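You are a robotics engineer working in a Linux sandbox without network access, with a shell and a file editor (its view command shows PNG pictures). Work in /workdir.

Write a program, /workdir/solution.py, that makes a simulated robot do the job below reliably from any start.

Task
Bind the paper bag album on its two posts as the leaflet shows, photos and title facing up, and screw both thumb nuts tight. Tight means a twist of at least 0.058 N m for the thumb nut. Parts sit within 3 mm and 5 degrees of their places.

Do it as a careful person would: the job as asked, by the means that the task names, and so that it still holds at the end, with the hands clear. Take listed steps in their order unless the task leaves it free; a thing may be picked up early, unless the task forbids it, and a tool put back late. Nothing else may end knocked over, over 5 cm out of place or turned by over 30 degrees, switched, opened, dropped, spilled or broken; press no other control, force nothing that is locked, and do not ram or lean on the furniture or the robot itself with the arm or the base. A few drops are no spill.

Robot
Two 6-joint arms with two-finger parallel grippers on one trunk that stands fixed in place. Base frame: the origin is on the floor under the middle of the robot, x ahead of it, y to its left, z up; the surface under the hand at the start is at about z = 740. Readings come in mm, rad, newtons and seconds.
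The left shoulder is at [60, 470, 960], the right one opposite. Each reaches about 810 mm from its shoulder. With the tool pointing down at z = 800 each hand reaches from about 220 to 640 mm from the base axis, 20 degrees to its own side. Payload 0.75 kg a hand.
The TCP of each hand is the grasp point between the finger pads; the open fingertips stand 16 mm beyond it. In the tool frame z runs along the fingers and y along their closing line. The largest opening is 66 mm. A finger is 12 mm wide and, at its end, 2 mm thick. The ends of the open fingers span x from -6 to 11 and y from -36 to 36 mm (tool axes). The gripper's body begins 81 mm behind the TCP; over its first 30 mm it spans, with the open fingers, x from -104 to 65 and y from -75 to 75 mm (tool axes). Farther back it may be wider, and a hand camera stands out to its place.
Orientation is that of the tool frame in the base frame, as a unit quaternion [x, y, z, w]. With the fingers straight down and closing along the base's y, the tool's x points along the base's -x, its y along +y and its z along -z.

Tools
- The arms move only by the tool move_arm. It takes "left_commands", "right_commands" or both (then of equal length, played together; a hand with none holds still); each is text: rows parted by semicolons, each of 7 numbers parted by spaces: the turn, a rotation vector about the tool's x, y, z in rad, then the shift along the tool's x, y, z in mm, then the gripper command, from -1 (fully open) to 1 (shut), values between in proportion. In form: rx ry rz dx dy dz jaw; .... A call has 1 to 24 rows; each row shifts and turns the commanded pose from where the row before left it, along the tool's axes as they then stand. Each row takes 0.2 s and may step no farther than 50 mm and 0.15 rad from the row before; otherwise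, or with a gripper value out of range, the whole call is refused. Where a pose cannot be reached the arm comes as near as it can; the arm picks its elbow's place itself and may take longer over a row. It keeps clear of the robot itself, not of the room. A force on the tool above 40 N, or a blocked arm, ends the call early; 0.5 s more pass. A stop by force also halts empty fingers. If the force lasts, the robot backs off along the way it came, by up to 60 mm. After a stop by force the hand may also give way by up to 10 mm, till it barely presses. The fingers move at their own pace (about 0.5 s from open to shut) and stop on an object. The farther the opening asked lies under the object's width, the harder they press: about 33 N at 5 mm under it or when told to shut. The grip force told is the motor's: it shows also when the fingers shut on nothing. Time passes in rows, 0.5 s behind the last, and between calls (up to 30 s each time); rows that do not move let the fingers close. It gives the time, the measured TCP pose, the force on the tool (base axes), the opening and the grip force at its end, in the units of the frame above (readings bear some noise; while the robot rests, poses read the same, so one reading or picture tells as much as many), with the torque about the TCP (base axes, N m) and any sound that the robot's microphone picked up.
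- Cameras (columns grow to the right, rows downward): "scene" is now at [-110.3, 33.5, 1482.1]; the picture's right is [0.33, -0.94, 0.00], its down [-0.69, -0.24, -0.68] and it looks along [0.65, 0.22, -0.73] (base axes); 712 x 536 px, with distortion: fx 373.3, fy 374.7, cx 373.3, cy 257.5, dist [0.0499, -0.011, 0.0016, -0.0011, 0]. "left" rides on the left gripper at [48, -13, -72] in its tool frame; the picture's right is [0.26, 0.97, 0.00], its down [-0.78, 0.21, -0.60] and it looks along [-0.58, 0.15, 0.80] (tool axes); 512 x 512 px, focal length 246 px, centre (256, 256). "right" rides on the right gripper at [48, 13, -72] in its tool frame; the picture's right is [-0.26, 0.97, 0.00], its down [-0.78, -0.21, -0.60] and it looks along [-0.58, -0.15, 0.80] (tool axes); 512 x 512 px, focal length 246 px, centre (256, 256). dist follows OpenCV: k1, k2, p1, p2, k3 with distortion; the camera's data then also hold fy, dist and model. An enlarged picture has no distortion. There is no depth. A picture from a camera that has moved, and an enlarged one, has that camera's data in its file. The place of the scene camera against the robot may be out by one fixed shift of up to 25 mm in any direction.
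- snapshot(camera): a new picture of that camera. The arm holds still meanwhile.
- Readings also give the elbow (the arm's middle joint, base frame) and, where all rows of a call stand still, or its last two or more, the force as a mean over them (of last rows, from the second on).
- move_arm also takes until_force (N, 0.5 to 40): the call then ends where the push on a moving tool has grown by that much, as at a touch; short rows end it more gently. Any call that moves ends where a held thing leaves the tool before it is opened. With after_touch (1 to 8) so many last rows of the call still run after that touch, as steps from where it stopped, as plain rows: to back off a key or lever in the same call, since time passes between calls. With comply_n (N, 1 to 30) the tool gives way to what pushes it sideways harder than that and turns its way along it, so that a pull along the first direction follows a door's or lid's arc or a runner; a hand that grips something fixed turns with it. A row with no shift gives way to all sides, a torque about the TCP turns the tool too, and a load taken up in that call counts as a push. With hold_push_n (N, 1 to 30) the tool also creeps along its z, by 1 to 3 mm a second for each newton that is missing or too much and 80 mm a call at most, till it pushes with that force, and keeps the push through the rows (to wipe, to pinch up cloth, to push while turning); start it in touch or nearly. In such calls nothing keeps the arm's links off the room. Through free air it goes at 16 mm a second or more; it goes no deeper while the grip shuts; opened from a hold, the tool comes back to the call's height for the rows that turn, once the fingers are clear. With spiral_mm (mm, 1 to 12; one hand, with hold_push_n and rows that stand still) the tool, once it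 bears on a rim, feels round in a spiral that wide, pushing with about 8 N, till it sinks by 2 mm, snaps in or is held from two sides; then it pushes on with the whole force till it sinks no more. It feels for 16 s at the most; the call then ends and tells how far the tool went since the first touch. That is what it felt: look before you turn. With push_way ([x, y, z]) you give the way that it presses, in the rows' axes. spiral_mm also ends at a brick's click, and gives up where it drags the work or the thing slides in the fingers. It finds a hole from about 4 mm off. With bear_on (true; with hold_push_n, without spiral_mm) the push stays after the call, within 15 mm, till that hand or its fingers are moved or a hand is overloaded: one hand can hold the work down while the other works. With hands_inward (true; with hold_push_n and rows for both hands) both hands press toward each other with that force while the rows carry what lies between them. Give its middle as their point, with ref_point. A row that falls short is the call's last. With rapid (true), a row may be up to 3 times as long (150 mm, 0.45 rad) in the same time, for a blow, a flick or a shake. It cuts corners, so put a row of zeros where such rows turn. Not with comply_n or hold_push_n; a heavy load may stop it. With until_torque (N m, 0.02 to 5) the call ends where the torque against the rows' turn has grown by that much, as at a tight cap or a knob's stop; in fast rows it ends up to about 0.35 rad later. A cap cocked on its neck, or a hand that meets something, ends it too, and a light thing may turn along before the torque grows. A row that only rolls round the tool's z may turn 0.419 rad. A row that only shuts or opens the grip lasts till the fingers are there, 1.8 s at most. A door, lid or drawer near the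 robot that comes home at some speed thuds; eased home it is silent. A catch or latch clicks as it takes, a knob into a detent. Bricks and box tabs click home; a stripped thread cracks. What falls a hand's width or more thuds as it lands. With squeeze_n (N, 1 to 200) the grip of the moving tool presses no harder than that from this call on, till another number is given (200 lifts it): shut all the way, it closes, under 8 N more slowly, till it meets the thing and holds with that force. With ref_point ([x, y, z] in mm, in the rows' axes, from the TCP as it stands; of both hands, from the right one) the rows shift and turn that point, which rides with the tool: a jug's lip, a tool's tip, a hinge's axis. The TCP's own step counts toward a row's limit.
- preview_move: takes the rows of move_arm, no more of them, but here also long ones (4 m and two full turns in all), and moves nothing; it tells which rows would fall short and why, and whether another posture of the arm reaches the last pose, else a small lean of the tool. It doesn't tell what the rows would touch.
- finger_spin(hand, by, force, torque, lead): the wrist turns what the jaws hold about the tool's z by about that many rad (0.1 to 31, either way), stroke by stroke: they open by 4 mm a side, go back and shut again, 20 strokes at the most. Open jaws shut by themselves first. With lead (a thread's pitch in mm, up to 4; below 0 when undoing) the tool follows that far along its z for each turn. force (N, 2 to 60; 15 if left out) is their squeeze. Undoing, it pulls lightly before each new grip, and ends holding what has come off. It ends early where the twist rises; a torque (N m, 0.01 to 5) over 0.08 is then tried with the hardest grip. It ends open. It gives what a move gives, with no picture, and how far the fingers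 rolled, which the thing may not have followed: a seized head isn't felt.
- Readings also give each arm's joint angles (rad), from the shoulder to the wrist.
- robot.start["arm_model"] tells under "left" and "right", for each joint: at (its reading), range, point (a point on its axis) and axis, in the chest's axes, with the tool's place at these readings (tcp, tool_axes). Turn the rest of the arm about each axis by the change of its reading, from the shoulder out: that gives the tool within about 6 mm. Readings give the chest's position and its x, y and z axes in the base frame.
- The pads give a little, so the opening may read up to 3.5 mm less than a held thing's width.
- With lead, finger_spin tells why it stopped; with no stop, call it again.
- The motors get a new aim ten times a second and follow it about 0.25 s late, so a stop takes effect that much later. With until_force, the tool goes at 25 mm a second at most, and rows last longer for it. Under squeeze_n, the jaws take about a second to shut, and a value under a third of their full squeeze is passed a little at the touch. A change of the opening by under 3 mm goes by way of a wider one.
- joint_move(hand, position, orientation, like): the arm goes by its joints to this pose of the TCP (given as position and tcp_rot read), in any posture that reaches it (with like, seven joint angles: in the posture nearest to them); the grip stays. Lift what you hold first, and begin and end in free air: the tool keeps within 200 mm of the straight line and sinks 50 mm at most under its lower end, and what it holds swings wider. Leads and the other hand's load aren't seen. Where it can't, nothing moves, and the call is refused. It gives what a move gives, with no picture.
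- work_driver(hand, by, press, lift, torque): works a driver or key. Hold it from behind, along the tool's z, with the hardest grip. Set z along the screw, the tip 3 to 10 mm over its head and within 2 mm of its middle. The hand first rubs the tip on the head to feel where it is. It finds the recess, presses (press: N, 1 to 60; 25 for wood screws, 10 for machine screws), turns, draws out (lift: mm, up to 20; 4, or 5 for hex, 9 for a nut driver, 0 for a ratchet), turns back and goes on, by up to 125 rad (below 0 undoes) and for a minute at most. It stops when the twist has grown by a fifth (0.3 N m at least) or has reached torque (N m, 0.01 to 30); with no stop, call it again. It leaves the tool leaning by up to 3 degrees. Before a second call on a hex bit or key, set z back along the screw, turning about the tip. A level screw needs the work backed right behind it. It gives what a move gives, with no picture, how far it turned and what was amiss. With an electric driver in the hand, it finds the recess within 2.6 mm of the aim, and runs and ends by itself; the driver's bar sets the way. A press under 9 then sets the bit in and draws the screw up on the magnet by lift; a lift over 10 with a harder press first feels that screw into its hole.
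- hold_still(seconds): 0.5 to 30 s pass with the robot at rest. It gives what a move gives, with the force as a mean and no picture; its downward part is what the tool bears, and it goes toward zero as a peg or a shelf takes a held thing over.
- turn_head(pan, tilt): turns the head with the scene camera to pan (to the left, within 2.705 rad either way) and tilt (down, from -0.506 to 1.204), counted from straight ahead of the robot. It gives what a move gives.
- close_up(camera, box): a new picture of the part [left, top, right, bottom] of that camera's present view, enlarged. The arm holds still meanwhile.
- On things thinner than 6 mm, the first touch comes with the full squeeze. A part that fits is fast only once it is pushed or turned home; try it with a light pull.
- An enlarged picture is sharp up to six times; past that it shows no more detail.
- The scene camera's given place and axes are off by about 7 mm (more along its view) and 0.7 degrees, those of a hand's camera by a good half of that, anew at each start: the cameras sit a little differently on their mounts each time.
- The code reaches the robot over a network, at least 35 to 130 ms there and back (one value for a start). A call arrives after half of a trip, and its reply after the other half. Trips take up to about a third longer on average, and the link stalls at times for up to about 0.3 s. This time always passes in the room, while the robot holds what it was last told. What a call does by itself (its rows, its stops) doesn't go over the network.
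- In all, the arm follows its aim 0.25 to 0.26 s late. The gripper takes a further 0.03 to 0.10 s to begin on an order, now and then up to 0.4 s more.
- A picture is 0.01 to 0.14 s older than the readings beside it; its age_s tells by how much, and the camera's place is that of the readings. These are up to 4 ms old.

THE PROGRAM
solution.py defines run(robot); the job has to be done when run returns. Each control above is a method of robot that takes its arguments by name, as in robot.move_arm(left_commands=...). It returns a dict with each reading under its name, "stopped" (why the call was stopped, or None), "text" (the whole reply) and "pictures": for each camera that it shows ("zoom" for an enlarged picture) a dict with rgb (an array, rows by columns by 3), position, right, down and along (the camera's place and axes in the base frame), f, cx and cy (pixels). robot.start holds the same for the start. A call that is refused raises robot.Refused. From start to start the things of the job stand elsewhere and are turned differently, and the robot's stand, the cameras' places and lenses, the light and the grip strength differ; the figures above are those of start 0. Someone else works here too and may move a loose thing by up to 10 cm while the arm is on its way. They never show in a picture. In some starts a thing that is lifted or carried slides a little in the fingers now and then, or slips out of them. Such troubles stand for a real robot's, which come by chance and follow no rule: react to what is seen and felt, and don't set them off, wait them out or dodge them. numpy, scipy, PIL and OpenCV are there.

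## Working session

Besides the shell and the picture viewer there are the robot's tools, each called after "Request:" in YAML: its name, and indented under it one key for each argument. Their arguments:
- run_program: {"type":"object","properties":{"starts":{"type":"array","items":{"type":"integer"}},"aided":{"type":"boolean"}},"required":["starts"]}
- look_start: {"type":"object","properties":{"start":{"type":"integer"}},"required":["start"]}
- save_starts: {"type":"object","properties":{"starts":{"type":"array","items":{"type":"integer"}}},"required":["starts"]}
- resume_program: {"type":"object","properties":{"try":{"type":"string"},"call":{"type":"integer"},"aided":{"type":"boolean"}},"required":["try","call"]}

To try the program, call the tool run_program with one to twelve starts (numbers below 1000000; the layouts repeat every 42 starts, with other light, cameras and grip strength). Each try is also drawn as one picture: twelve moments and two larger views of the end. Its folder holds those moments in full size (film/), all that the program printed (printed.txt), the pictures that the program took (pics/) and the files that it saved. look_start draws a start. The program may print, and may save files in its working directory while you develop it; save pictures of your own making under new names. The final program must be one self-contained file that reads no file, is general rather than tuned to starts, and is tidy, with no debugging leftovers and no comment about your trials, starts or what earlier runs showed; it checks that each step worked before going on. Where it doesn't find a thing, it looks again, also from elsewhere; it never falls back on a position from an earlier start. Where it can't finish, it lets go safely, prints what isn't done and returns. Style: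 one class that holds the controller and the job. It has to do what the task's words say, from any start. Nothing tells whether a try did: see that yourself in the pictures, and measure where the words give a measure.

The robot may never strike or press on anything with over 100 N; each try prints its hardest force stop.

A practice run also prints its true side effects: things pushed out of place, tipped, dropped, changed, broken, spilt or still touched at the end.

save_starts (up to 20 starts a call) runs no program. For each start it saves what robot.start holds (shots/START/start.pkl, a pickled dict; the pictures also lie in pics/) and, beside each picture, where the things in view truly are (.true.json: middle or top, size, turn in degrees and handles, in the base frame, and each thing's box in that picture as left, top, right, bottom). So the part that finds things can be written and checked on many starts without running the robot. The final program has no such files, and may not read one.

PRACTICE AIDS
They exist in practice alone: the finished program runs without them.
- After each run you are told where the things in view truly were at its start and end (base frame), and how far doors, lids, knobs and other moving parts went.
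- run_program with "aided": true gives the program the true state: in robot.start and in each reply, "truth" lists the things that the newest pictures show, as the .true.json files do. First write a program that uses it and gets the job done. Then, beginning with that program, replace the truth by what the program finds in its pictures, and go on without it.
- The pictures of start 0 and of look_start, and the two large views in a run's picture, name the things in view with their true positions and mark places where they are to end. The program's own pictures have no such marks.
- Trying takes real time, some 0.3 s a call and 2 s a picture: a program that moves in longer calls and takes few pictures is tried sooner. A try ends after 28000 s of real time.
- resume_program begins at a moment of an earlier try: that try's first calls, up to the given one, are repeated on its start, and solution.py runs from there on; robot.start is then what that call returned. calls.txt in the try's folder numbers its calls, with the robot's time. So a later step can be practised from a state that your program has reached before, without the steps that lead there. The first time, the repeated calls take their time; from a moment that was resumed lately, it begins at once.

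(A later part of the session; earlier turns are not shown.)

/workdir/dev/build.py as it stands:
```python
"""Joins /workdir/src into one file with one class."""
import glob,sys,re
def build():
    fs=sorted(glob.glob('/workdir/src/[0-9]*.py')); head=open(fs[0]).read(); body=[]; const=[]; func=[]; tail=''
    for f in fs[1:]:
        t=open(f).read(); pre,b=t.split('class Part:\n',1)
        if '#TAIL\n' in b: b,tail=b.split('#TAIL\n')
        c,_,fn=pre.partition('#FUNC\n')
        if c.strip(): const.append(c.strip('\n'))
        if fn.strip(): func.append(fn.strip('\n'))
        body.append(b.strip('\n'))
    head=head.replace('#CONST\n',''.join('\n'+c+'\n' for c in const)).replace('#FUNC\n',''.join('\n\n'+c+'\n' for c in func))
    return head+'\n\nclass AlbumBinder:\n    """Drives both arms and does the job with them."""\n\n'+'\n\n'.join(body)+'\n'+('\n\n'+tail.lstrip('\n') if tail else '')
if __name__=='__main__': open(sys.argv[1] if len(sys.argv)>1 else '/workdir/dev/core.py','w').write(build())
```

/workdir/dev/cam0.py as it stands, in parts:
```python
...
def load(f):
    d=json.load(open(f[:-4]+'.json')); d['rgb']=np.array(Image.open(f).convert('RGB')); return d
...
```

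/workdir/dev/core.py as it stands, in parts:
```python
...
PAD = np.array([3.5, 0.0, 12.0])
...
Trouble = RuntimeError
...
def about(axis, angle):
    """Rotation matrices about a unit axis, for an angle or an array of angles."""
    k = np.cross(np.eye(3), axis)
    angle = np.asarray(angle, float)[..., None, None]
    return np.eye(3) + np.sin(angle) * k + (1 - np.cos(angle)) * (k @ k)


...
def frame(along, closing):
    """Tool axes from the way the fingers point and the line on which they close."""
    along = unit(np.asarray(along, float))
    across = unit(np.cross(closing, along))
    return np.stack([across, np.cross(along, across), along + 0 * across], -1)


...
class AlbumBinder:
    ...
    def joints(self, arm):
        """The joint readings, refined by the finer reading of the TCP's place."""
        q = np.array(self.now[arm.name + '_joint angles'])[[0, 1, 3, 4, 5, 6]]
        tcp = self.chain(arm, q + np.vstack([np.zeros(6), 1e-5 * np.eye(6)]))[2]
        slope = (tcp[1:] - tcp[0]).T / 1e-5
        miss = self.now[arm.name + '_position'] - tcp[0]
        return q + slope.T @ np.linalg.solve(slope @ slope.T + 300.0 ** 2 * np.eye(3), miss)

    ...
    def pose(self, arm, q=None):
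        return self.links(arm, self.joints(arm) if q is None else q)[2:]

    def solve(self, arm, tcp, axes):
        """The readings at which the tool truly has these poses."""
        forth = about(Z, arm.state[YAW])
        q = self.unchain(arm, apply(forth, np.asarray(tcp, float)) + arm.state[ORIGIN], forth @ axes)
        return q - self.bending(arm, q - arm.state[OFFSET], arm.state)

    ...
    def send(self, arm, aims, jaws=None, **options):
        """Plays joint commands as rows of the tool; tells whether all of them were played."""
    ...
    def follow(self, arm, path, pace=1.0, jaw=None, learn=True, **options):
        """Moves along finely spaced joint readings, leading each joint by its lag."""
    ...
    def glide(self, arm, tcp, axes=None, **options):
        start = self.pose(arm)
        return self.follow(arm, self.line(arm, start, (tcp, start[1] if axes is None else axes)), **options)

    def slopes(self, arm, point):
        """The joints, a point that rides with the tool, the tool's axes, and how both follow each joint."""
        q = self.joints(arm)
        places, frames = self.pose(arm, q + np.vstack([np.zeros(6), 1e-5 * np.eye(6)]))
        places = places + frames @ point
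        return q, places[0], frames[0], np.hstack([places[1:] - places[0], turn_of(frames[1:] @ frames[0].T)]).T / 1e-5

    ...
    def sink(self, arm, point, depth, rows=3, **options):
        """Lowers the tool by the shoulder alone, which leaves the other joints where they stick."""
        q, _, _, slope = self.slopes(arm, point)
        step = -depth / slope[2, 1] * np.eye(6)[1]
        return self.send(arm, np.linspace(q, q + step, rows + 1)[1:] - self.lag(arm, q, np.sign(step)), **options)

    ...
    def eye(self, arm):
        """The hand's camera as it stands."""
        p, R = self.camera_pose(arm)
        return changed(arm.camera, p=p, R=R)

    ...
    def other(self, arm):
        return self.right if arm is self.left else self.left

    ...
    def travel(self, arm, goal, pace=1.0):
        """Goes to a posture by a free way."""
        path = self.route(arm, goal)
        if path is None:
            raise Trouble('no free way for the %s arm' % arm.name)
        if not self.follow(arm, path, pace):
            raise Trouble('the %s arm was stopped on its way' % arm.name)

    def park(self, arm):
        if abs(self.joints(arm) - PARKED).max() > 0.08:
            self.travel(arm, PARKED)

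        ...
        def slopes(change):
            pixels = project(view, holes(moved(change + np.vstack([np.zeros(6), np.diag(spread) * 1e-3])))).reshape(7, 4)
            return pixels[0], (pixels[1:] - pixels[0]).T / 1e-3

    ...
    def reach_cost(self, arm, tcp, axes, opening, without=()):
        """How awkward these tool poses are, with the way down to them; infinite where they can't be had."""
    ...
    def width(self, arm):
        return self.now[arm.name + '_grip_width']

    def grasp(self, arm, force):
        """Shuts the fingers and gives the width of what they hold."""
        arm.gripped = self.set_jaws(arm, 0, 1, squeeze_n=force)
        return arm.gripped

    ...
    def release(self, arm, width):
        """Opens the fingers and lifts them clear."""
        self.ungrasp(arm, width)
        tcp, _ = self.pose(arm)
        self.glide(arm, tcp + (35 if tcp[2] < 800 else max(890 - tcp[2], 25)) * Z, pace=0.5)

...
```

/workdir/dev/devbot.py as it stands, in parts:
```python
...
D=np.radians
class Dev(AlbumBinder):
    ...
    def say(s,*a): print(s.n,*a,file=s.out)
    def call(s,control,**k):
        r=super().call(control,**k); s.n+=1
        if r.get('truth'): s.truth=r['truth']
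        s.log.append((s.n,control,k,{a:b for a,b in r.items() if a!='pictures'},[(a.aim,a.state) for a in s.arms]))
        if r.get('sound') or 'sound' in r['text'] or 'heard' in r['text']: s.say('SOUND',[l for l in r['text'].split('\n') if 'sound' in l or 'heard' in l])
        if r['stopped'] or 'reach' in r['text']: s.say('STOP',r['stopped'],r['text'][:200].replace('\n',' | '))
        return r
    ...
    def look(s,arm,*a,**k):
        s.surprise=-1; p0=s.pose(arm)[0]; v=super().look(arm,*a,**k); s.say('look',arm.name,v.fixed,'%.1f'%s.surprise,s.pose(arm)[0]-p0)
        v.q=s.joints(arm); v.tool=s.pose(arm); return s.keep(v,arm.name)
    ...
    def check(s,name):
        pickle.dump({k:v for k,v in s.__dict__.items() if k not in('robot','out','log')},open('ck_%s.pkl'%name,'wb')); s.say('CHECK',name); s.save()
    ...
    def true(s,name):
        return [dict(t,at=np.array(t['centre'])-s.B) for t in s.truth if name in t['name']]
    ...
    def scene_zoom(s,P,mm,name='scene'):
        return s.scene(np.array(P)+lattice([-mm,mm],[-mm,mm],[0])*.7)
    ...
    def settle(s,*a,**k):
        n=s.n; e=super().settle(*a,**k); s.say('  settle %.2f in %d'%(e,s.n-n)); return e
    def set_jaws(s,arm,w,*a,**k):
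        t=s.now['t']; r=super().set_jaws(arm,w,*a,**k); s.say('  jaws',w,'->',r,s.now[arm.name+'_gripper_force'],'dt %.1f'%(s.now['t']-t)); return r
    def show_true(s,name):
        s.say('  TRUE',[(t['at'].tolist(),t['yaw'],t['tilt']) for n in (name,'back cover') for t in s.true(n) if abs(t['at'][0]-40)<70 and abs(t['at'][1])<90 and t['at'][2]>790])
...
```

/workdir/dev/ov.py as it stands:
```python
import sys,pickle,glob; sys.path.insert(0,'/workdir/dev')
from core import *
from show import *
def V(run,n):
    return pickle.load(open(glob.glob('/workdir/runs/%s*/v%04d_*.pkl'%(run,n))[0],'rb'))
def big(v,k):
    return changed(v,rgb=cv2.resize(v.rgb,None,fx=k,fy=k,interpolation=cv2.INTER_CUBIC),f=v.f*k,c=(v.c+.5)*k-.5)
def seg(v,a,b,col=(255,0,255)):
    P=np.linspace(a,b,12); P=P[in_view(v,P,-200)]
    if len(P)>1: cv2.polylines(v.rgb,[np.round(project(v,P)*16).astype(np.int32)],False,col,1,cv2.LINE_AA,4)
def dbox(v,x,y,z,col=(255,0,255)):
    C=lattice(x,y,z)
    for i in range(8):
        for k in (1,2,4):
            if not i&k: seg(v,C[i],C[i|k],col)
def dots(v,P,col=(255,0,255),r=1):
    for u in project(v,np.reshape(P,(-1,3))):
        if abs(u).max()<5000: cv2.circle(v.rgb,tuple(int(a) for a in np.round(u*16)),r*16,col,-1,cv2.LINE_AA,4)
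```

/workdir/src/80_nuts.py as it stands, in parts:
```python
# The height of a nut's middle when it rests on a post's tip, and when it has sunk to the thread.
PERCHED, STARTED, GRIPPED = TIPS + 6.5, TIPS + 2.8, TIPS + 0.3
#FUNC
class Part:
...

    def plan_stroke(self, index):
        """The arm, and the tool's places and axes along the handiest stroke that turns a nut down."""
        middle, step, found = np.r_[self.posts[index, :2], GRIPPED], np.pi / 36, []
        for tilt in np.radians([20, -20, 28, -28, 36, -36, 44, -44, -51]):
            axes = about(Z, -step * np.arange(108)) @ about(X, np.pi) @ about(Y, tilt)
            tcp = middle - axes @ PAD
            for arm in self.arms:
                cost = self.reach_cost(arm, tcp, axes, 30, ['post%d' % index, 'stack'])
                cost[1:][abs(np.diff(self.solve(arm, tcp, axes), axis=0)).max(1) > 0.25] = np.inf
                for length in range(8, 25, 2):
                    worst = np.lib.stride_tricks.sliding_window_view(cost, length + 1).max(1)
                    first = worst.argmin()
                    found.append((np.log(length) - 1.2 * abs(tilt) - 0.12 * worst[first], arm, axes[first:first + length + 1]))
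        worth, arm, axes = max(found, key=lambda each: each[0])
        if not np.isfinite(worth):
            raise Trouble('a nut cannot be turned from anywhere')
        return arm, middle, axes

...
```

```bash
cd /workdir
cat > solution.py <<'E'
import sys,traceback; sys.path.insert(0,'/workdir/dev')
from devbot import *
def run(robot):
    b=Dev(robot,'/workdir/runs/027_start1/ck_end.pkl'); arm=b.left
    def rd():
        return 'Tz %.2f lag %d Fz %.0f w %.1f z %.1f | '%(b.now['left_ft_torque'][2],1000*(b.joints(arm)-arm.aim)[5],b.now['left_ft_force'][2],b.width(arm),b.slopes(arm,held)[1][2]-5)
    def tr():
        b.call('snapshot',camera='scene'); n=[t for t in b.true('nut') if t['at'][2]>800]
        return [(t['yaw'],t['foot_top_z']) for t in n+b.true('front cover')]
    try:
        held=np.array([2.5,0,11]); mid=np.r_[b.posts[1,:2],850.3]
        R=b.pose(arm)[1]; R=about(Z,-D(20))@frame(-Z,R[:,1])
        tcp=mid-R@held
        b.set_jaws(arm,28,1); b.glide(arm,tcp+25*Z,R); b.look(arm); b.glide(arm,tcp+16*Z,R,pace=.4); b.settle(arm,tcp+16*Z,R,np.zeros(3),1.0,(-3,3)); b.glide(arm,tcp,R,pace=.2)
        e=np.eye(6)[5]*arm.side*D(1)
        for k in range(18):
            press=k%3>0
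            if k%3<2: b.settle(arm,mid,R,held,1.3,(-1.5,1.8),(.04,.04,.1),4)
            if k%3==1: b.sink(arm,held,b.slopes(arm,held)[1][2]-847+7)
            home=arm.aim.copy()
            b.grasp(arm,200); s=''
            for j in (1,2):
                b.send(arm,[home+(22.5*j-s)*e for s in (18,13.5,9,4.5,0)]); s+=rd()
            b.set_jaws(arm,28,1); b.say('PRESS' if press else 'high ',s,tr())
            b.send(arm,[home]*2)
        b.release(arm,29); b.say(tr())
    except Trouble as e: b.say('TROUBLE',traceback.format_exc()[-600:]); b.scene_zoom([0,0,780],300); print(e)
    finally: b.check('end')
E
```

```text
(no output)
```

Request:
resume_program:
  try: "027_start1"
  call: 559
  aided: true

```text
start 1: the program ran to its end; ended at 1016 s after 145 calls; force stops 0; side effects: none; picture: runs/030_start1/film.png
truly, at the start (base frame, mm): paper bag page middle [521.0, -55.0, 819.0], turned -180.0 degrees; spacer strip middle [451.0, 310.0, 760.0], turned -144.0 degrees; paper bag page middle [347.0, -55.0, 819.0], turned -180.0 degrees; spacer strip middle [354.0, 183.0, 760.0], turned -95.0 degrees; paper bag page middle [463.0, -55.0, 819.0], turned -180.0 degrees; spacer strip middle [338.0, 349.0, 760.0], turned 31.0 degrees; paper bag page middle [405.0, -55.0, 819.0], turned -180.0 degrees; spacer strip middle [409.0, 473.0, 760.0], turned -37.0 degrees; floral front cover middle [582.0, -55.0, 822.0], turned -25.0 degrees; thumb nut middle [395.0, 64.0, 765.0], turned 133.0 degrees; thumb nut middle [426.0, 137.0, 765.0], turned -111.0 degrees; post-bound back cover middle [505.0, 180.0, 826.0], turned -90.0 degrees; binding project board middle [465.0, 180.0, 774.0], turned -90.0 degrees
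truly, at the end (base frame, mm): paper bag page middle [506.0, 179.0, 810.0], turned -90.0 degrees; spacer strip middle [505.0, 232.0, 836.0], turned -90.0 degrees; paper bag page middle [506.0, 179.0, 818.0], turned -90.0 degrees; spacer strip middle [505.0, 231.0, 812.0], turned 90.0 degrees; paper bag page middle [505.0, 179.0, 826.0], turned -90.0 degrees; spacer strip middle [505.0, 231.0, 820.0], turned -90.0 degrees; paper bag page middle [505.0, 180.0, 834.0], turned -90.0 degrees; spacer strip middle [506.0, 232.0, 828.0], turned 91.0 degrees; floral front cover middle [506.0, 179.0, 840.0], turned -90.0 degrees; thumb nut middle [541.0, 232.0, 848.0], turned -126.0 degrees; thumb nut middle [426.0, 137.0, 765.0], turned -111.0 degrees; post-bound back cover middle [505.0, 180.0, 826.0], turned -90.0 degrees; binding project board middle [465.0, 180.0, 774.0], turned -90.0 degrees; album binding leaflet middle [797.0, 141.0, 873.0], turned -92.0 degrees
```

```bash
cd /workdir; grep -v -e jaws -e "settle " runs/030_start1/out.txt | cut -c1-170 | head -110
```

```text
562 look left True 2.9 [0.27 0.35 0.58]
569 high  Tz 0.12 lag 19 Fz 1 w 17.3 z 844.5 | Tz 0.24 lag 22 Fz 2 w 16.6 z 844.3 |  [(21.0, [842.0, 855.0]), (-90.0, [838.0, 842.0])]
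578 PRESS Tz 0.12 lag 12 Fz 7 w 16.3 z 841.2 | Tz 0.06 lag 13 Fz 10 w 16.3 z 840.9 |  [(-23.0, [841.0, 855.0]), (-90.0, [837.0, 842.0])]
584 PRESS Tz 0.05 lag 10 Fz 9 w 16.3 z 841.0 | Tz 0.07 lag 11 Fz 8 w 16.3 z 840.9 |  [(-66.0, [841.0, 854.0]), (-90.0, [837.0, 842.0])]
592 high  Tz 0.10 lag 11 Fz 1 w 17.3 z 844.9 | Tz 0.27 lag 19 Fz 0 w 16.6 z 845.6 |  [(-70.0, [841.0, 855.0]), (-90.0, [838.0, 842.0])]
600 PRESS Tz 0.03 lag 9 Fz 6 w 16.3 z 840.8 | Tz 0.08 lag 12 Fz 7 w 16.3 z 840.9 |  [(-115.0, [841.0, 854.0]), (-90.0, [837.0, 842.0])]
606 PRESS Tz 0.27 lag 20 Fz 8 w 17.3 z 841.0 | Tz 0.20 lag 21 Fz 10 w 17.0 z 840.7 |  [(-125.0, [841.0, 854.0]), (-90.0, [837.0, 843.0])]
615 high  Tz 0.20 lag 16 Fz 0 w 17.3 z 846.8 | Tz 0.06 lag 7 Fz -0 w 17.0 z 847.2 |  [(-126.0, [841.0, 855.0]), (-90.0, [838.0, 842.0])]
623 PRESS Tz 0.30 lag 29 Fz 9 w 17.0 z 840.8 | Tz 0.19 lag 19 Fz 18 w 16.0 z 840.6 |  [(-126.0, [841.0, 854.0]), (-90.0, [837.0, 844.0])]
629 PRESS Tz 0.23 lag 22 Fz 6 w 17.3 z 841.0 | Tz 0.14 lag 14 Fz 12 w 16.6 z 840.9 |  [(-126.0, [841.0, 854.0]), (-90.0, [837.0, 843.0])]
638 high  Tz 0.20 lag 20 Fz 2 w 17.3 z 845.4 | Tz 0.01 lag 7 Fz -0 w 17.0 z 845.4 |  [(-126.0, [841.0, 855.0]), (-90.0, [838.0, 842.0])]
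647 PRESS Tz 0.25 lag 24 Fz 10 w 17.3 z 840.7 | Tz 0.21 lag 19 Fz 15 w 16.6 z 840.5 |  [(-126.0, [841.0, 854.0]), (-90.0, [837.0, 843.0])]
653 PRESS Tz 0.26 lag 24 Fz 11 w 17.3 z 840.5 | Tz 0.14 lag 15 Fz 16 w 16.6 z 840.4 |  [(-125.0, [841.0, 854.0]), (-91.0, [837.0, 844.0])]
662 high  Tz 0.22 lag 21 Fz -1 w 17.3 z 846.3 | Tz 0.03 lag 3 Fz -0 w 16.6 z 846.5 |  [(-125.0, [841.0, 855.0]), (-90.0, [838.0, 842.0])]
669 PRESS Tz 0.18 lag 18 Fz 10 w 17.3 z 840.9 | Tz 0.16 lag 14 Fz 17 w 16.6 z 840.5 |  [(-125.0, [841.0, 854.0]), (-90.0, [837.0, 843.0])]
675 PRESS Tz 0.40 lag 35 Fz 6 w 17.3 z 840.9 | Tz 0.14 lag 10 Fz 6 w 16.3 z 841.5 |  [(-125.0, [841.0, 854.0]), (-90.0, [837.0, 842.0])]
685 high  Tz 0.21 lag 18 Fz 2 w 17.3 z 846.2 | Tz 0.05 lag 10 Fz 3 w 16.6 z 845.6 |  [(-125.0, [841.0, 855.0]), (-90.0, [838.0, 842.0])]
694 PRESS Tz 0.25 lag 24 Fz 11 w 17.3 z 840.6 | Tz 0.21 lag 18 Fz 15 w 16.6 z 840.4 |  [(-126.0, [841.0, 854.0]), (-91.0, [837.0, 843.0])]
700 PRESS Tz 0.21 lag 21 Fz 11 w 17.3 z 841.0 | Tz 0.07 lag 11 Fz 13 w 16.6 z 840.6 |  [(-125.0, [841.0, 854.0]), (-90.0, [837.0, 843.0])]
704 [(-126.0, [841.0, 855.0]), (-90.0, [838.0, 842.0])]
704 CHECK end
```

```bash
cd /workdir
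python3 - <<'E'
t=open('src/80_nuts.py').read()
i=t.index('    def plan_stroke')
t=t[:i]+'''    def plan_stroke(self, middle, without):
        """The arm, and the tool's axes along the handiest stroke that turns a nut down."""
        found = []
        for tilt in np.radians([20, -20, 28, -28, 36, -36, 44, -44, -51]):
            axes = about(Z, -STEP * np.arange(108)) @ about(X, np.pi) @ about(Y, tilt)
            tcp = middle - axes @ PAD
            for arm in self.arms:
                cost = self.reach_cost(arm, tcp, axes, 28, without)
                cost[1:][abs(np.diff(self.solve(arm, tcp, axes), axis=0)).max(1) > 0.25] = np.inf
                for length in (9, 18):
                    worst = np.lib.stride_tricks.sliding_window_view(cost, length + 1).max(1)
                    first = worst.argmin()
                    found.append((np.log(length) - 1.2 * abs(tilt) - 0.12 * worst[first], arm, axes[first:first + length + 1]))
        worth, arm, axes = max(found, key=lambda each: each[0])
        if not np.isfinite(worth):
            raise Trouble('a nut cannot be turned from anywhere')
        return arm, axes

    def turn_nut(self, arm, middle, axes, hard):
        """One stroke, with the fingertips pressing the cover down; gives the highest twist that was felt."""
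        def postures(depth, some):
            return self.solve(arm, middle - depth * Z - some @ PAD, some)

        self.settle(arm, middle, axes[0], PAD, 2.0, (-3, 3), (0.06, 0.06, 0.1), 3)
        if not 14 < self.grasp(arm, 6) < 20:
            raise Trouble('a nut is not on its post')
        s = ['%s' % (self.slopes(arm, PAD)[1] - middle).round(1)]
        if hard:
            self.follow(arm, postures(PRESS, axes[:1]), learn=False)
            self.set_jaws(arm, 0, 3, squeeze_n=200)
        twists = []
        for some in np.array_split(axes[1:], 3 if hard else 1):
            self.follow(arm, postures(PRESS, some), 0.5 if hard else 0.8, learn=False)
            twists.append(self.now[arm.name + '_ft_torque'] @ some[-1, :, 2] / some[-1, 2, 2])
            s.append('%s tw %.2f Fz %.0f w %.1f' % ((self.slopes(arm, PAD)[1] - middle).round(1), twists[-1], self.now[arm.name + '_ft_force'][2], self.width(arm)))
        self.say('  stroke', *s)
        self.set_jaws(arm, 27, 1)
        self.follow(arm, postures(0, axes[::-1]), learn=False)
        self.call('snapshot', camera='scene'); self.show_true('nut')
        return max(twists)

    def screw_nut(self, index):
        """Runs a nut down its post with a light grip, then tightens it with the hardest."""
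        middle = np.r_[self.posts[index, :2], GRIPPED]
        arm, axes = self.plan_stroke(middle, ['post%d' % index, 'stack'])
        self.say('stroke', arm.name, len(axes) * 5 - 5, axes[0][:, 2], axes[0][:, 0])
        self.park(self.other(arm))
        self.set_jaws(arm, 27, 1)
        tcp = middle - axes[0] @ PAD
        self.travel(arm, self.solve(arm, tcp + 32 * Z, axes[0]))
        self.look(arm)
        self.glide(arm, tcp + 18 * Z, axes[0], pace=0.4)
        self.settle(arm, tcp + 18 * Z, axes[0], np.zeros(3), 1.5, (-3, 3), tries=2)
        self.glide(arm, tcp, axes[0], pace=0.2)
        for _ in range(round(TURNS * 2 * np.pi / STEP / (len(axes) - 1))):
            self.turn_nut(arm, middle, axes, False)
        twists = []
        while len(twists) < 8 or min(twists[-2:]) < FIRM and len(twists) < 16:
            twists.append(self.turn_nut(arm, middle, axes[:10], True))
        self.release(arm, 27)
'''
t=t.replace("TIPS + 0.3","TIPS - 0.5\nSTEP, TURNS, PRESS, FIRM = np.pi / 36, 6.5, 11.0, 0.16")
open('src/80_nuts.py','w').write(t)
E
python3 dev/build.py
cat > solution.py <<'E'
import sys,traceback; sys.path.insert(0,'/workdir/dev')
from devbot import *
def run(robot):
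    b=Dev(robot,'/workdir/runs/025_start%d/ck_nut1.pkl'%(1 if robot.start['t']<450 else 9))
    try:
        b.screw_nut(1); b.scene_zoom([30,0,830],90); b.show_true('nut')
    except Trouble as e: b.say('TROUBLE',traceback.format_exc()[-600:]); b.scene_zoom([0,0,780],300); print(e)
    finally: b.check('end')
E
grep -n "CHECK nut1" runs/025_start9/out.txt; sed -n 342p runs/025_start9/calls.txt
```

```text
249:342 CHECK nut1
342 514.5 s move_arm
```

Request:
resume_program:
  try: "025_start1"
  call: 317
  aided: true

```text
start 1: the program ran to its end; ended at 881 s after 244 calls; force stops 0; side effects: none; picture: runs/031_start1/film.png
truly, at the start (base frame, mm): paper bag page middle [521.0, -55.0, 819.0], turned -180.0 degrees; spacer strip middle [451.0, 310.0, 760.0], turned -144.0 degrees; paper bag page middle [347.0, -55.0, 819.0], turned -180.0 degrees; spacer strip middle [354.0, 183.0, 760.0], turned -95.0 degrees; paper bag page middle [463.0, -55.0, 819.0], turned -180.0 degrees; spacer strip middle [338.0, 349.0, 760.0], turned 31.0 degrees; paper bag page middle [405.0, -55.0, 819.0], turned -180.0 degrees; spacer strip middle [409.0, 473.0, 760.0], turned -37.0 degrees; floral front cover middle [582.0, -55.0, 822.0], turned -25.0 degrees; thumb nut middle [395.0, 64.0, 765.0], turned 133.0 degrees; thumb nut middle [426.0, 137.0, 765.0], turned -111.0 degrees; post-bound back cover middle [505.0, 180.0, 826.0], turned -90.0 degrees; binding project board middle [465.0, 180.0, 774.0], turned -90.0 degrees
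truly, at the end (base frame, mm): paper bag page middle [506.0, 181.0, 810.0], turned -90.0 degrees; spacer strip middle [507.0, 232.0, 836.0], turned -90.0 degrees; paper bag page middle [506.0, 180.0, 818.0], turned -90.0 degrees; spacer strip middle [506.0, 233.0, 812.0], turned 90.0 degrees; paper bag page middle [506.0, 180.0, 826.0], turned -91.0 degrees; spacer strip middle [506.0, 232.0, 820.0], turned -90.0 degrees; paper bag page middle [506.0, 180.0, 834.0], turned -90.0 degrees; spacer strip middle [507.0, 233.0, 828.0], turned 91.0 degrees; floral front cover middle [506.0, 181.0, 840.0], turned -90.0 degrees; thumb nut middle [541.0, 233.0, 848.0], turned -129.0 degrees; thumb nut middle [426.0, 137.0, 765.0], turned -111.0 degrees; post-bound back cover middle [506.0, 181.0, 826.0], turned -90.0 degrees; binding project board middle [465.0, 180.0, 774.0], turned -90.0 degrees; album binding leaflet middle [797.0, 141.0, 873.0], turned -92.0 degrees
```

```bash
cd /workdir; grep -v -e jaws -e "settle .* in 0" runs/031_start1/out.txt | sed 's/TRUE//; s/\.0\b//g; s/  */ /g' | awk '/stroke/{printf "%s", $0; next} {print}' | cut -c1-220 | head -110
```

```text
317 stroke left 90 [ 0.17 0.3 -0.94] [-0.47 -0.81 -0.34]321 look left True 0.2 [-0.28 -0.4 -0.09]
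325 stroke [ 0.7 2.2 -2.6] [ 2.1 -1.8 -2.5] tw 0.01 Fz -4 w 16.6328 [([75, 52, 853], 39, 0), ([40, 0, 826], -90, 0)]
330 stroke [ 0.2 -0.4 0.1] [ 1.1 -1.7 -2.7] tw 0.01 Fz -6 w 16.6333 [([75, 52, 853], -51, 0), ([40, 0, 826], -90, 0)]
335 stroke [-0. -0.9 0.6] [ 1.1 -1.9 -2.6] tw 0.02 Fz -4 w 16.6338 [([75, 52, 853], -141, 0), ([40, 0, 826], -90, 0)]
340 stroke [ 0.6 -0.6 1. ] [ 1.9 -1.9 -0.9] tw 0.01 Fz -2 w 17343 [([75, 52, 852], 129, 0), ([40, 0, 826], -90, 0)]
345 stroke [-0. -1. 0.7] [ 1.2 -1.5 -2.7] tw 0.02 Fz -4 w 16.6348 [([75, 52, 852], 39, 0), ([40, 0, 826], -90, 0)]
350 stroke [ 0.5 -0.3 0.5] [ 1.9 -1.8 -1.2] tw -0.03 Fz -5 w 16.6353 [([75, 53, 852], -52, 0), ([40, 1, 826], -90, 0)]
355 stroke [ 0.3 -0.5 0.6] [ 1.4 -1.5 -2.5] tw -0.03 Fz -5 w 17358 [([75, 52, 852], -141, 0), ([40, 0, 826], -90, 0)]
360 stroke [ 0.3 -1. 1.7] [ 2. -2. -2.5] tw -0.02 Fz -4 w 16.6363 [([76, 52, 852], 128, 0), ([41, 0, 826], -90, 0)]
365 stroke [ 0.7 -0.5 1.5] [ 1.7 -2.3 -1.4] tw -0.01 Fz -5 w 16.6368 [([76, 52, 851], 38, 0), ([41, 0, 826], -90, 0)]
370 stroke [ 0.8 -0.6 2. ] [ 1.9 -1.5 -2.5] tw -0.02 Fz -5 w 16.6373 [([76, 53, 851], -51, 0), ([41, 1, 826], -90, 0)]
375 stroke [ 0.1 -0.9 1.7] [ 1.9 -1.6 -2.5] tw 0.03 Fz -4 w 16.6378 [([76, 52, 851], -141, 0), ([41, 0, 826], -90, 0)]
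379 settle 1.13 in 1
381 stroke [0.7 0.2 0.5] [ 1.8 -1.5 -1.2] tw -0.02 Fz -4 w 17384 [([76, 53, 851], 129, 0), ([41, 0, 826], -90, 0)]
385 settle 0.43 in 1
387 stroke [ 0.2 0.4 -0.2] [ 2.2 -1.9 -2.1] tw 0.00 Fz -3 w 17390 [([76, 52, 851], 39, 0), ([41, 0, 826], -90, 0)]
391 settle 0.59 in 1
393 stroke [0.5 0.1 1.6] [ 2. -1.9 -2.3] tw 0.02 Fz -4 w 16.6396 [([76, 52, 850], -51, 0), ([41, 0, 826], -90, 0)]
397 settle 0.62 in 1
399 stroke [0.7 0.1 1.6] [ 1.8 -1.4 -1.9] tw 0.01 Fz -4 w 16.6402 [([76, 53, 850], -141, 0), ([41, 1, 826], -90, 0)]
403 settle 1.37 in 1
405 stroke [0.4 0.6 2.9] [ 2.6 -1.7 -1.5] tw 0.02 Fz -5 w 17408 [([76, 52, 850], 129, 0), ([41, 0, 826], -90, 0)]
409 settle 1.31 in 1
411 stroke [0.8 0.5 1.8] [ 2.5 -1.7 -2.1] tw 0.03 Fz -5 w 16.6414 [([76, 52, 850], 39, 0), ([41, 0, 826], -90, 0)]
416 stroke [ 0.4 -0.4 1.4] [ 2.3 -1.7 -1.5] tw 0.01 Fz -4 w 17419 [([76, 52, 850], -51, 0), ([41, 0, 826], -90, 0)]
420 settle 1.84 in 1
422 stroke [0.7 1.4 2.1] [ 2.5 -2.2 -0.5] tw -0.02 Fz -5 w 17425 [([76, 52, 849], -142, 0), ([41, 0, 826], -90, 0)]
426 settle 1.46 in 1
428 stroke [-0.2 1. 1.3] [ 2.2 -2.4 -0.2] tw -0.02 Fz -4 w 16.6431 [([76, 52, 849], 129, 0), ([41, 0, 826], -90, 0)]
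432 settle 0.60 in 1
434 stroke [-0.2 0.8 -0.2] [ 2.1 -1.5 -1.3] tw -0.01 Fz -4 w 17437 [([76, 52, 849], 39, 0), ([41, 0, 826], -90, 0)]
438 settle 0.74 in 1
440 stroke [-0.5 0.4 -1.2] [ 1.6 -1.5 -0.4] tw 0.03 Fz -5 w 17443 [([76, 52, 849], -51, 0), ([41, 0, 826], -90, 0)]
444 settle 0.54 in 1
446 stroke [-0.8 0.1 -1.7] [ 2. -2.4 0.6] tw 0.04 Fz -5 w 17449 [([76, 52, 849], -142, 0), ([41, 0, 826], -90, 0)]
450 settle 0.89 in 1
452 stroke [-0.8 0.2 -1.3] [ 1.5 -2.2 -0.6] tw 0.02 Fz -4 w 17455 [([76, 52, 848], 129, 0), ([41, 0, 826], -90, 0)]
456 settle 1.24 in 1
458 stroke [-0.2 0.5 0.1] [ 2.2 -1.7 -0.3] tw 0.02 Fz -4 w 17.3461 [([76, 52, 848], 44, 0), ([41, 0, 826], -90, 0)]
462 settle 0.28 in 1
464 stroke [-0.1 0.6 -0.4] [ 1.6 -2.2 -0.8] tw 0.01 Fz -4 w 17.6467 [([75, 52, 848], -39, 0), ([40, 0, 826], -90, 0)]
468 settle 0.54 in 1
474 stroke [-0.1 1.2 0. ] [ 1.3 0.3 -3. ] tw -0.01 Fz 4 w 17.3 [ 1.3 0.1 -2.9] tw -0.00 Fz 3 w 17 [ 1.4 -0.3 -2.7] tw 0.11 Fz 3 w 17477 [([76, 52, 848], -88, 0), ([40, 0, 826], -90, 0)]
478 settle 0.84 in 1
484 stroke [-0.8 -0.2 0.1] [ 0.4 -0.1 -3.1] tw 0.11 Fz 4 w 17 [ 0.5 -0.2 -3. ] tw 0.10 Fz 4 w 17 [ 0.7 -0.5 -2.9] tw 0.24 Fz 2 w 17487 [([75, 52, 848], -129, 0), ([40, 0, 826], -90, 0)]
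488 settle 0.42 in 1
494 stroke [-0.1 0.8 0.4] [ 1. -0.6 -3.1] tw 0.15 Fz 5 w 17.3 [-0.9 -1.5 -2.9] tw 0.09 Fz 4 w 16.6 [-1.7 -1.8 -2.7] tw 0.23 Fz 5 w 17497 [([76, 52, 848], -129, 0), ([41, 0, 826], -90, 0)]
498 settle 1.03 in 1
504 stroke [-0.3 0.6 1.2] [ 0.4 -0.3 -3. ] tw 0.12 Fz 5 w 17.3 [-0.6 -1.1 -3. ] tw 0.10 Fz 3 w 16.6 [-2.1 -1.6 -3. ] tw 0.19 Fz 6 w 17507 [([76, 53, 848], -129, 0), ([41, 1, 826], -90, 0)]
508 settle 1.86 in 1
514 stroke [-0.9 1.2 -2.2] [ 0.1 -0.5 -3.2] tw 0.17 Fz 5 w 17.3 [-1.2 -1.4 -2.9] tw 0.11 Fz 5 w 16.6 [-2.9 -2. -3. ] tw 0.15 Fz 6 w 17517 [([76, 52, 848], -129, 0), ([41, 0, 826], -90, 0)]
518 settle 1.73 in 1
524 stroke [-1.2 0.2 -2.1] [-0.7 -0.9 -3. ] tw 0.08 Fz 4 w 17.3 [-1.3 -1.2 -2.9] tw 0.05 Fz 5 w 16.6 [-1.2 -1.2 -3. ] tw 0.22 Fz 4 w 17527 [([76, 52, 848], -129, 0), ([41, 0, 826], -90, 0)]
529 settle 0.81 in 2
535 stroke [ 0.1 -0.7 0.7] [ 0. -0.7 -3. ] tw 0.11 Fz 4 w 17.3 [-0.6 -1.1 -3.1] tw 0.03 Fz 4 w 16.6 [-2.4 -1.6 -3.1] tw 0.16 Fz 6 w 17538 [([76, 53, 848], -129, 0), ([41, 1, 826], -90, 0)]
539 settle 1.84 in 1
545 stroke [-0.6 1.1 -1.9] [ 0.6 -0.3 -2.9] tw 0.12 Fz 5 w 17.3 [ 0.7 -0.7 -2.8] tw 0.08 Fz 5 w 16.6 [-1. -1.3 -3. ] tw 0.27 Fz 5 w 17548 [([76, 53, 848], -128, 0), ([41, 1, 826], -90, 0)]
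549 settle 1.39 in 1
555 stroke [-1. 0.6 -1.2] [-0.1 -0.4 -3. ] tw 0.10 Fz 4 w 17.3 [-0.3 -0.8 -2.9] tw 0.01 Fz 5 w 16.6 [-1.1 -0.8 -3. ] tw 0.19 Fz 6 w 17558 [([76, 53, 848], -128, 0), ([41, 1, 826], -90, 0)]
561 [([76, 53, 848], -129, 0), ([41, 1, 826], -90, 0)]
561 CHECK end
```

```bash
cd /workdir
cat dev/feas.py dev/mock.py dev/d24.py; python3 - <<'E'
import json,glob
for s in range(42):
    T={}
    for f in glob.glob('/workdir/shots/%d/pics/*.true.json'%s):
        d=json.load(open(f)); d=d if isinstance(d,list) else d.get('things',d)
        for t in d: T[(t['name'],tuple(t['centre']))]=t
    B=[t for t in T.values() if 'board' in t['name']][0]['centre']
    print(s,B[:2],[(round(t['centre'][0]-B[0]),round(t['centre'][1]-B[1]),t['centre'][2],t['yaw'],t['tilt']) for t in T.values() if 'nut' in t['name'] and (t['tilt']>5 or t['centre'][2]<760)], sum('nut' in t['name'] for t in T.values()), sum('strip' in t['name'] for t in T.values()))
E
```

```text
import sys,os,time; sys.path.insert(0,'/workdir/dev'); os.chdir('/tmp')
from mock import *
from devbot import *
for n in (map(int,sys.argv[1:]) if sys.argv[1:] else range(42)):
    t0=time.time(); b=mocked(Dev)(Mock(n)); b.aided_origin(); b.furnish(b.B); b.aided_survey(); out=[]
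    for step,slot in enumerate((3,0,2,1,4,None)):
        if slot is not None: del b.things['sheet%d'%slot]; b.top=min(811+8*step,843); b.things['stack']=block((-18,98),(-64,64),b.top)
        kind='strip' if step<4 else 'nut'
        goal=part('strip',[40,52,846]) if step<4 else part('nut',[75 if step==4 else 5,52,853])
        names=[k for k,t in b.loose.items() if t.kind==kind]
        if not names: continue
        P={k:b.plan_carry(k,goal,0) for k in names}
        if min(p.cost for p in P.values())>10: P={k:b.plan_carry(k,goal) for k in names}
        k=min(P,key=lambda k:P[k].cost); p=P[k]; t=b.loose.pop(k)
        out.append('%s%s%.0f/%d%s'%(t.kind[0],p.arm.name[0].upper(),min(p.cost,99),round(np.degrees(np.arctan2(p.held.axes[0,2],-p.held.axes[2,2]))),'' if p.final else '*')+(str(t.middle.astype(int))+str(round(np.degrees(np.arctan2(t.axes[1,0],t.axes[0,0])))) if p.cost>15 else ''))
    print(n,b.B[:2].astype(int),*out,'%.0fs'%(time.time()-t0))
"""Kinematics-only stand-in for the robot."""
import pickle,json,glob,numpy as np,os
from core import *
def truth_of(n):
    out=[]
    for f in sorted(glob.glob(f'/workdir/shots/{n}/pics/*.true.json')):
        for t in json.load(open(f))['things']:
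            if not any(t['name']==o['name'] and t['centre']==o['centre'] for o in out): out.append(t)
    return out
class Mock:
    def __init__(s,n):
        s.start=pickle.load(open(f'/workdir/shots/{n}/start.pkl','rb')); s.start['truth']=truth_of(n); s.r={k:v for k,v in s.start.items() if k not in('pictures','arm_model')}; s.r['text']=''; s.b=None
    def put(s,a,q):
        s.r=dict(s.r); s.r[a.name+'_joint angles']=np.insert(q,2,0); s.r[a.name+'_position']=s.b.chain(a,q)[2]
def mocked(cls):
    class M(cls):
        def __init__(s,robot,*a,**k): robot.b=s; super().__init__(robot,*a,**k); [s.take_up(x) for x in s.arms]
        def take_up(s,arm): arm.aim=s.joints(arm)
        def lag(s,arm,q,way): return np.zeros(6)
        def send(s,arm,aims,jaws=None,**k):
            arm.aim=aims[-1]; arm.jaw=arm.jaw if jaws is None else jaws[-1]; s.robot.put(arm,aims[-1]); s.robot.r['t']+=0.2*len(aims)+0.5; s.now=s.robot.r; s.n+=1; return True
        def look(s,arm,*a,**k): return None
        def zoom(s,*a,**k): return None
        def fix_fingers(s,a): return True
        def fix_posts(s,*a): return True
        def see_loose(s,v,t,*a): return t,1,1
        def fix_load(s,*a): return True
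        def set_jaws(s,arm,w,*a,**k): arm.jaw=1-2*w/OPENING; return w or (6 if k.get('squeeze_n')==200 else 16)
        def settle(s,arm,goal,axes,point,within=0,above=(0,0),*a,**k): s.glide(arm,goal+np.mean(above)*Z-axes@point,axes); return 0
        def scene_zoom(s,*a,**k): return None
        def check(s,*a): pass
        def say(s,*a): print(s.n,*a)
    return M
import sys,glob,pickle,time,os; sys.path.insert(0,'/workdir/dev'); os.chdir('/tmp')
from mock import *
from devbot import *
from ov import *
def ld(f): return changed(pickle.load(open(f,'rb')),edges=None)
def data(only=None,run='024'):
  for d in sorted(glob.glob('/workdir/runs/%s_*'%run),key=lambda d:int(d.split('start')[1])):
    n=int(d.split('start')[1])
    if only and n not in only: continue
    b=mocked(Dev)(Mock(n)); b.aided_origin(); b.furnish(b.B); b.say=lambda *a:None; b.see_loose=lambda *a,b=b,**k:AlbumBinder.see_loose(b,*a,**k)
    T=[ld(f) for f in sorted(glob.glob(d+'/v*_tile.pkl'))]
    g=b.locate(changed(T[1],p=T[1].p-b.B),0.035,35); AlbumBinder.count_squares(b,g)
    T=[changed(t,p=g.p,R=g.R,mat_tint=g.mat_tint) for t in T]
    H=[ld(f) for f in sorted(glob.glob(d+'/v*_left.pkl')+glob.glob(d+'/v*_right.pkl'))]
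    yield n,d,b,T,H
0 [465.0, 180.0] [] 2 4
1 [465.0, 180.0] [] 2 4
2 [415.0, 130.0] [] 2 4
3 [465.0, 180.0] [(199, -42, 747.0, 20.0, 180)] 2 4
4 [465.0, -20.0] [] 2 4
5 [515.0, -20.0] [(121, 356, 750.0, 10.0, 38)] 2 4
6 [515.0, 30.0] [] 2 4
7 [465.0, 130.0] [(-181, -32, 747.0, 92.0, 0)] 2 4
8 [465.0, 80.0] [] 2 4
9 [515.0, 30.0] [] 2 4
10 [415.0, 130.0] [] 1 4
11 [465.0, 180.0] [] 2 4
12 [465.0, 180.0] [(176, 89, 747.0, -55.0, 0)] 2 4
13 [465.0, 30.0] [] 2 4
14 [465.0, -70.0] [] 2 4
15 [465.0, 80.0] [] 2 4
16 [465.0, 80.0] [] 1 4
17 [415.0, -70.0] [] 2 4
18 [465.0, -20.0] [] 2 4
19 [465.0, -20.0] [] 2 4
20 [465.0, -20.0] [] 2 4
21 [515.0, 80.0] [] 2 4
22 [515.0, 30.0] [(59, 394, 748.0, -175.0, 90)] 2 4
23 [465.0, 30.0] [] 2 4
24 [465.0, 80.0] [] 1 4
25 [465.0, 30.0] [(36, 352, 748.0, 0.0, 90)] 2 4
26 [465.0, 80.0] [] 2 4
27 [465.0, 80.0] [] 2 4
28 [465.0, 80.0] [] 2 4
29 [465.0, 80.0] [] 2 4
30 [465.0, -20.0] [(47, 381, 747.0, -74.0, 0)] 2 4
31 [465.0, 130.0] [] 2 4
32 [515.0, -20.0] [(40, 367, 747.0, -74.0, 0)] 2 4
33 [515.0, -20.0] [] 2 4
34 [465.0, -20.0] [(11, 354, 748.0, 172.0, 90)] 2 4
35 [465.0, 30.0] [] 2 4
36 [465.0, 80.0] [] 2 4
37 [415.0, 80.0] [(181, 181, 747.0, 136.0, 0)] 2 4
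38 [415.0, 80.0] [] 2 4
39 [465.0, 80.0] [] 2 4
40 [515.0, -70.0] [(-188, -93, 747.0, -144.0, 180)] 2 4
41 [465.0, -20.0] [] 2 4
```

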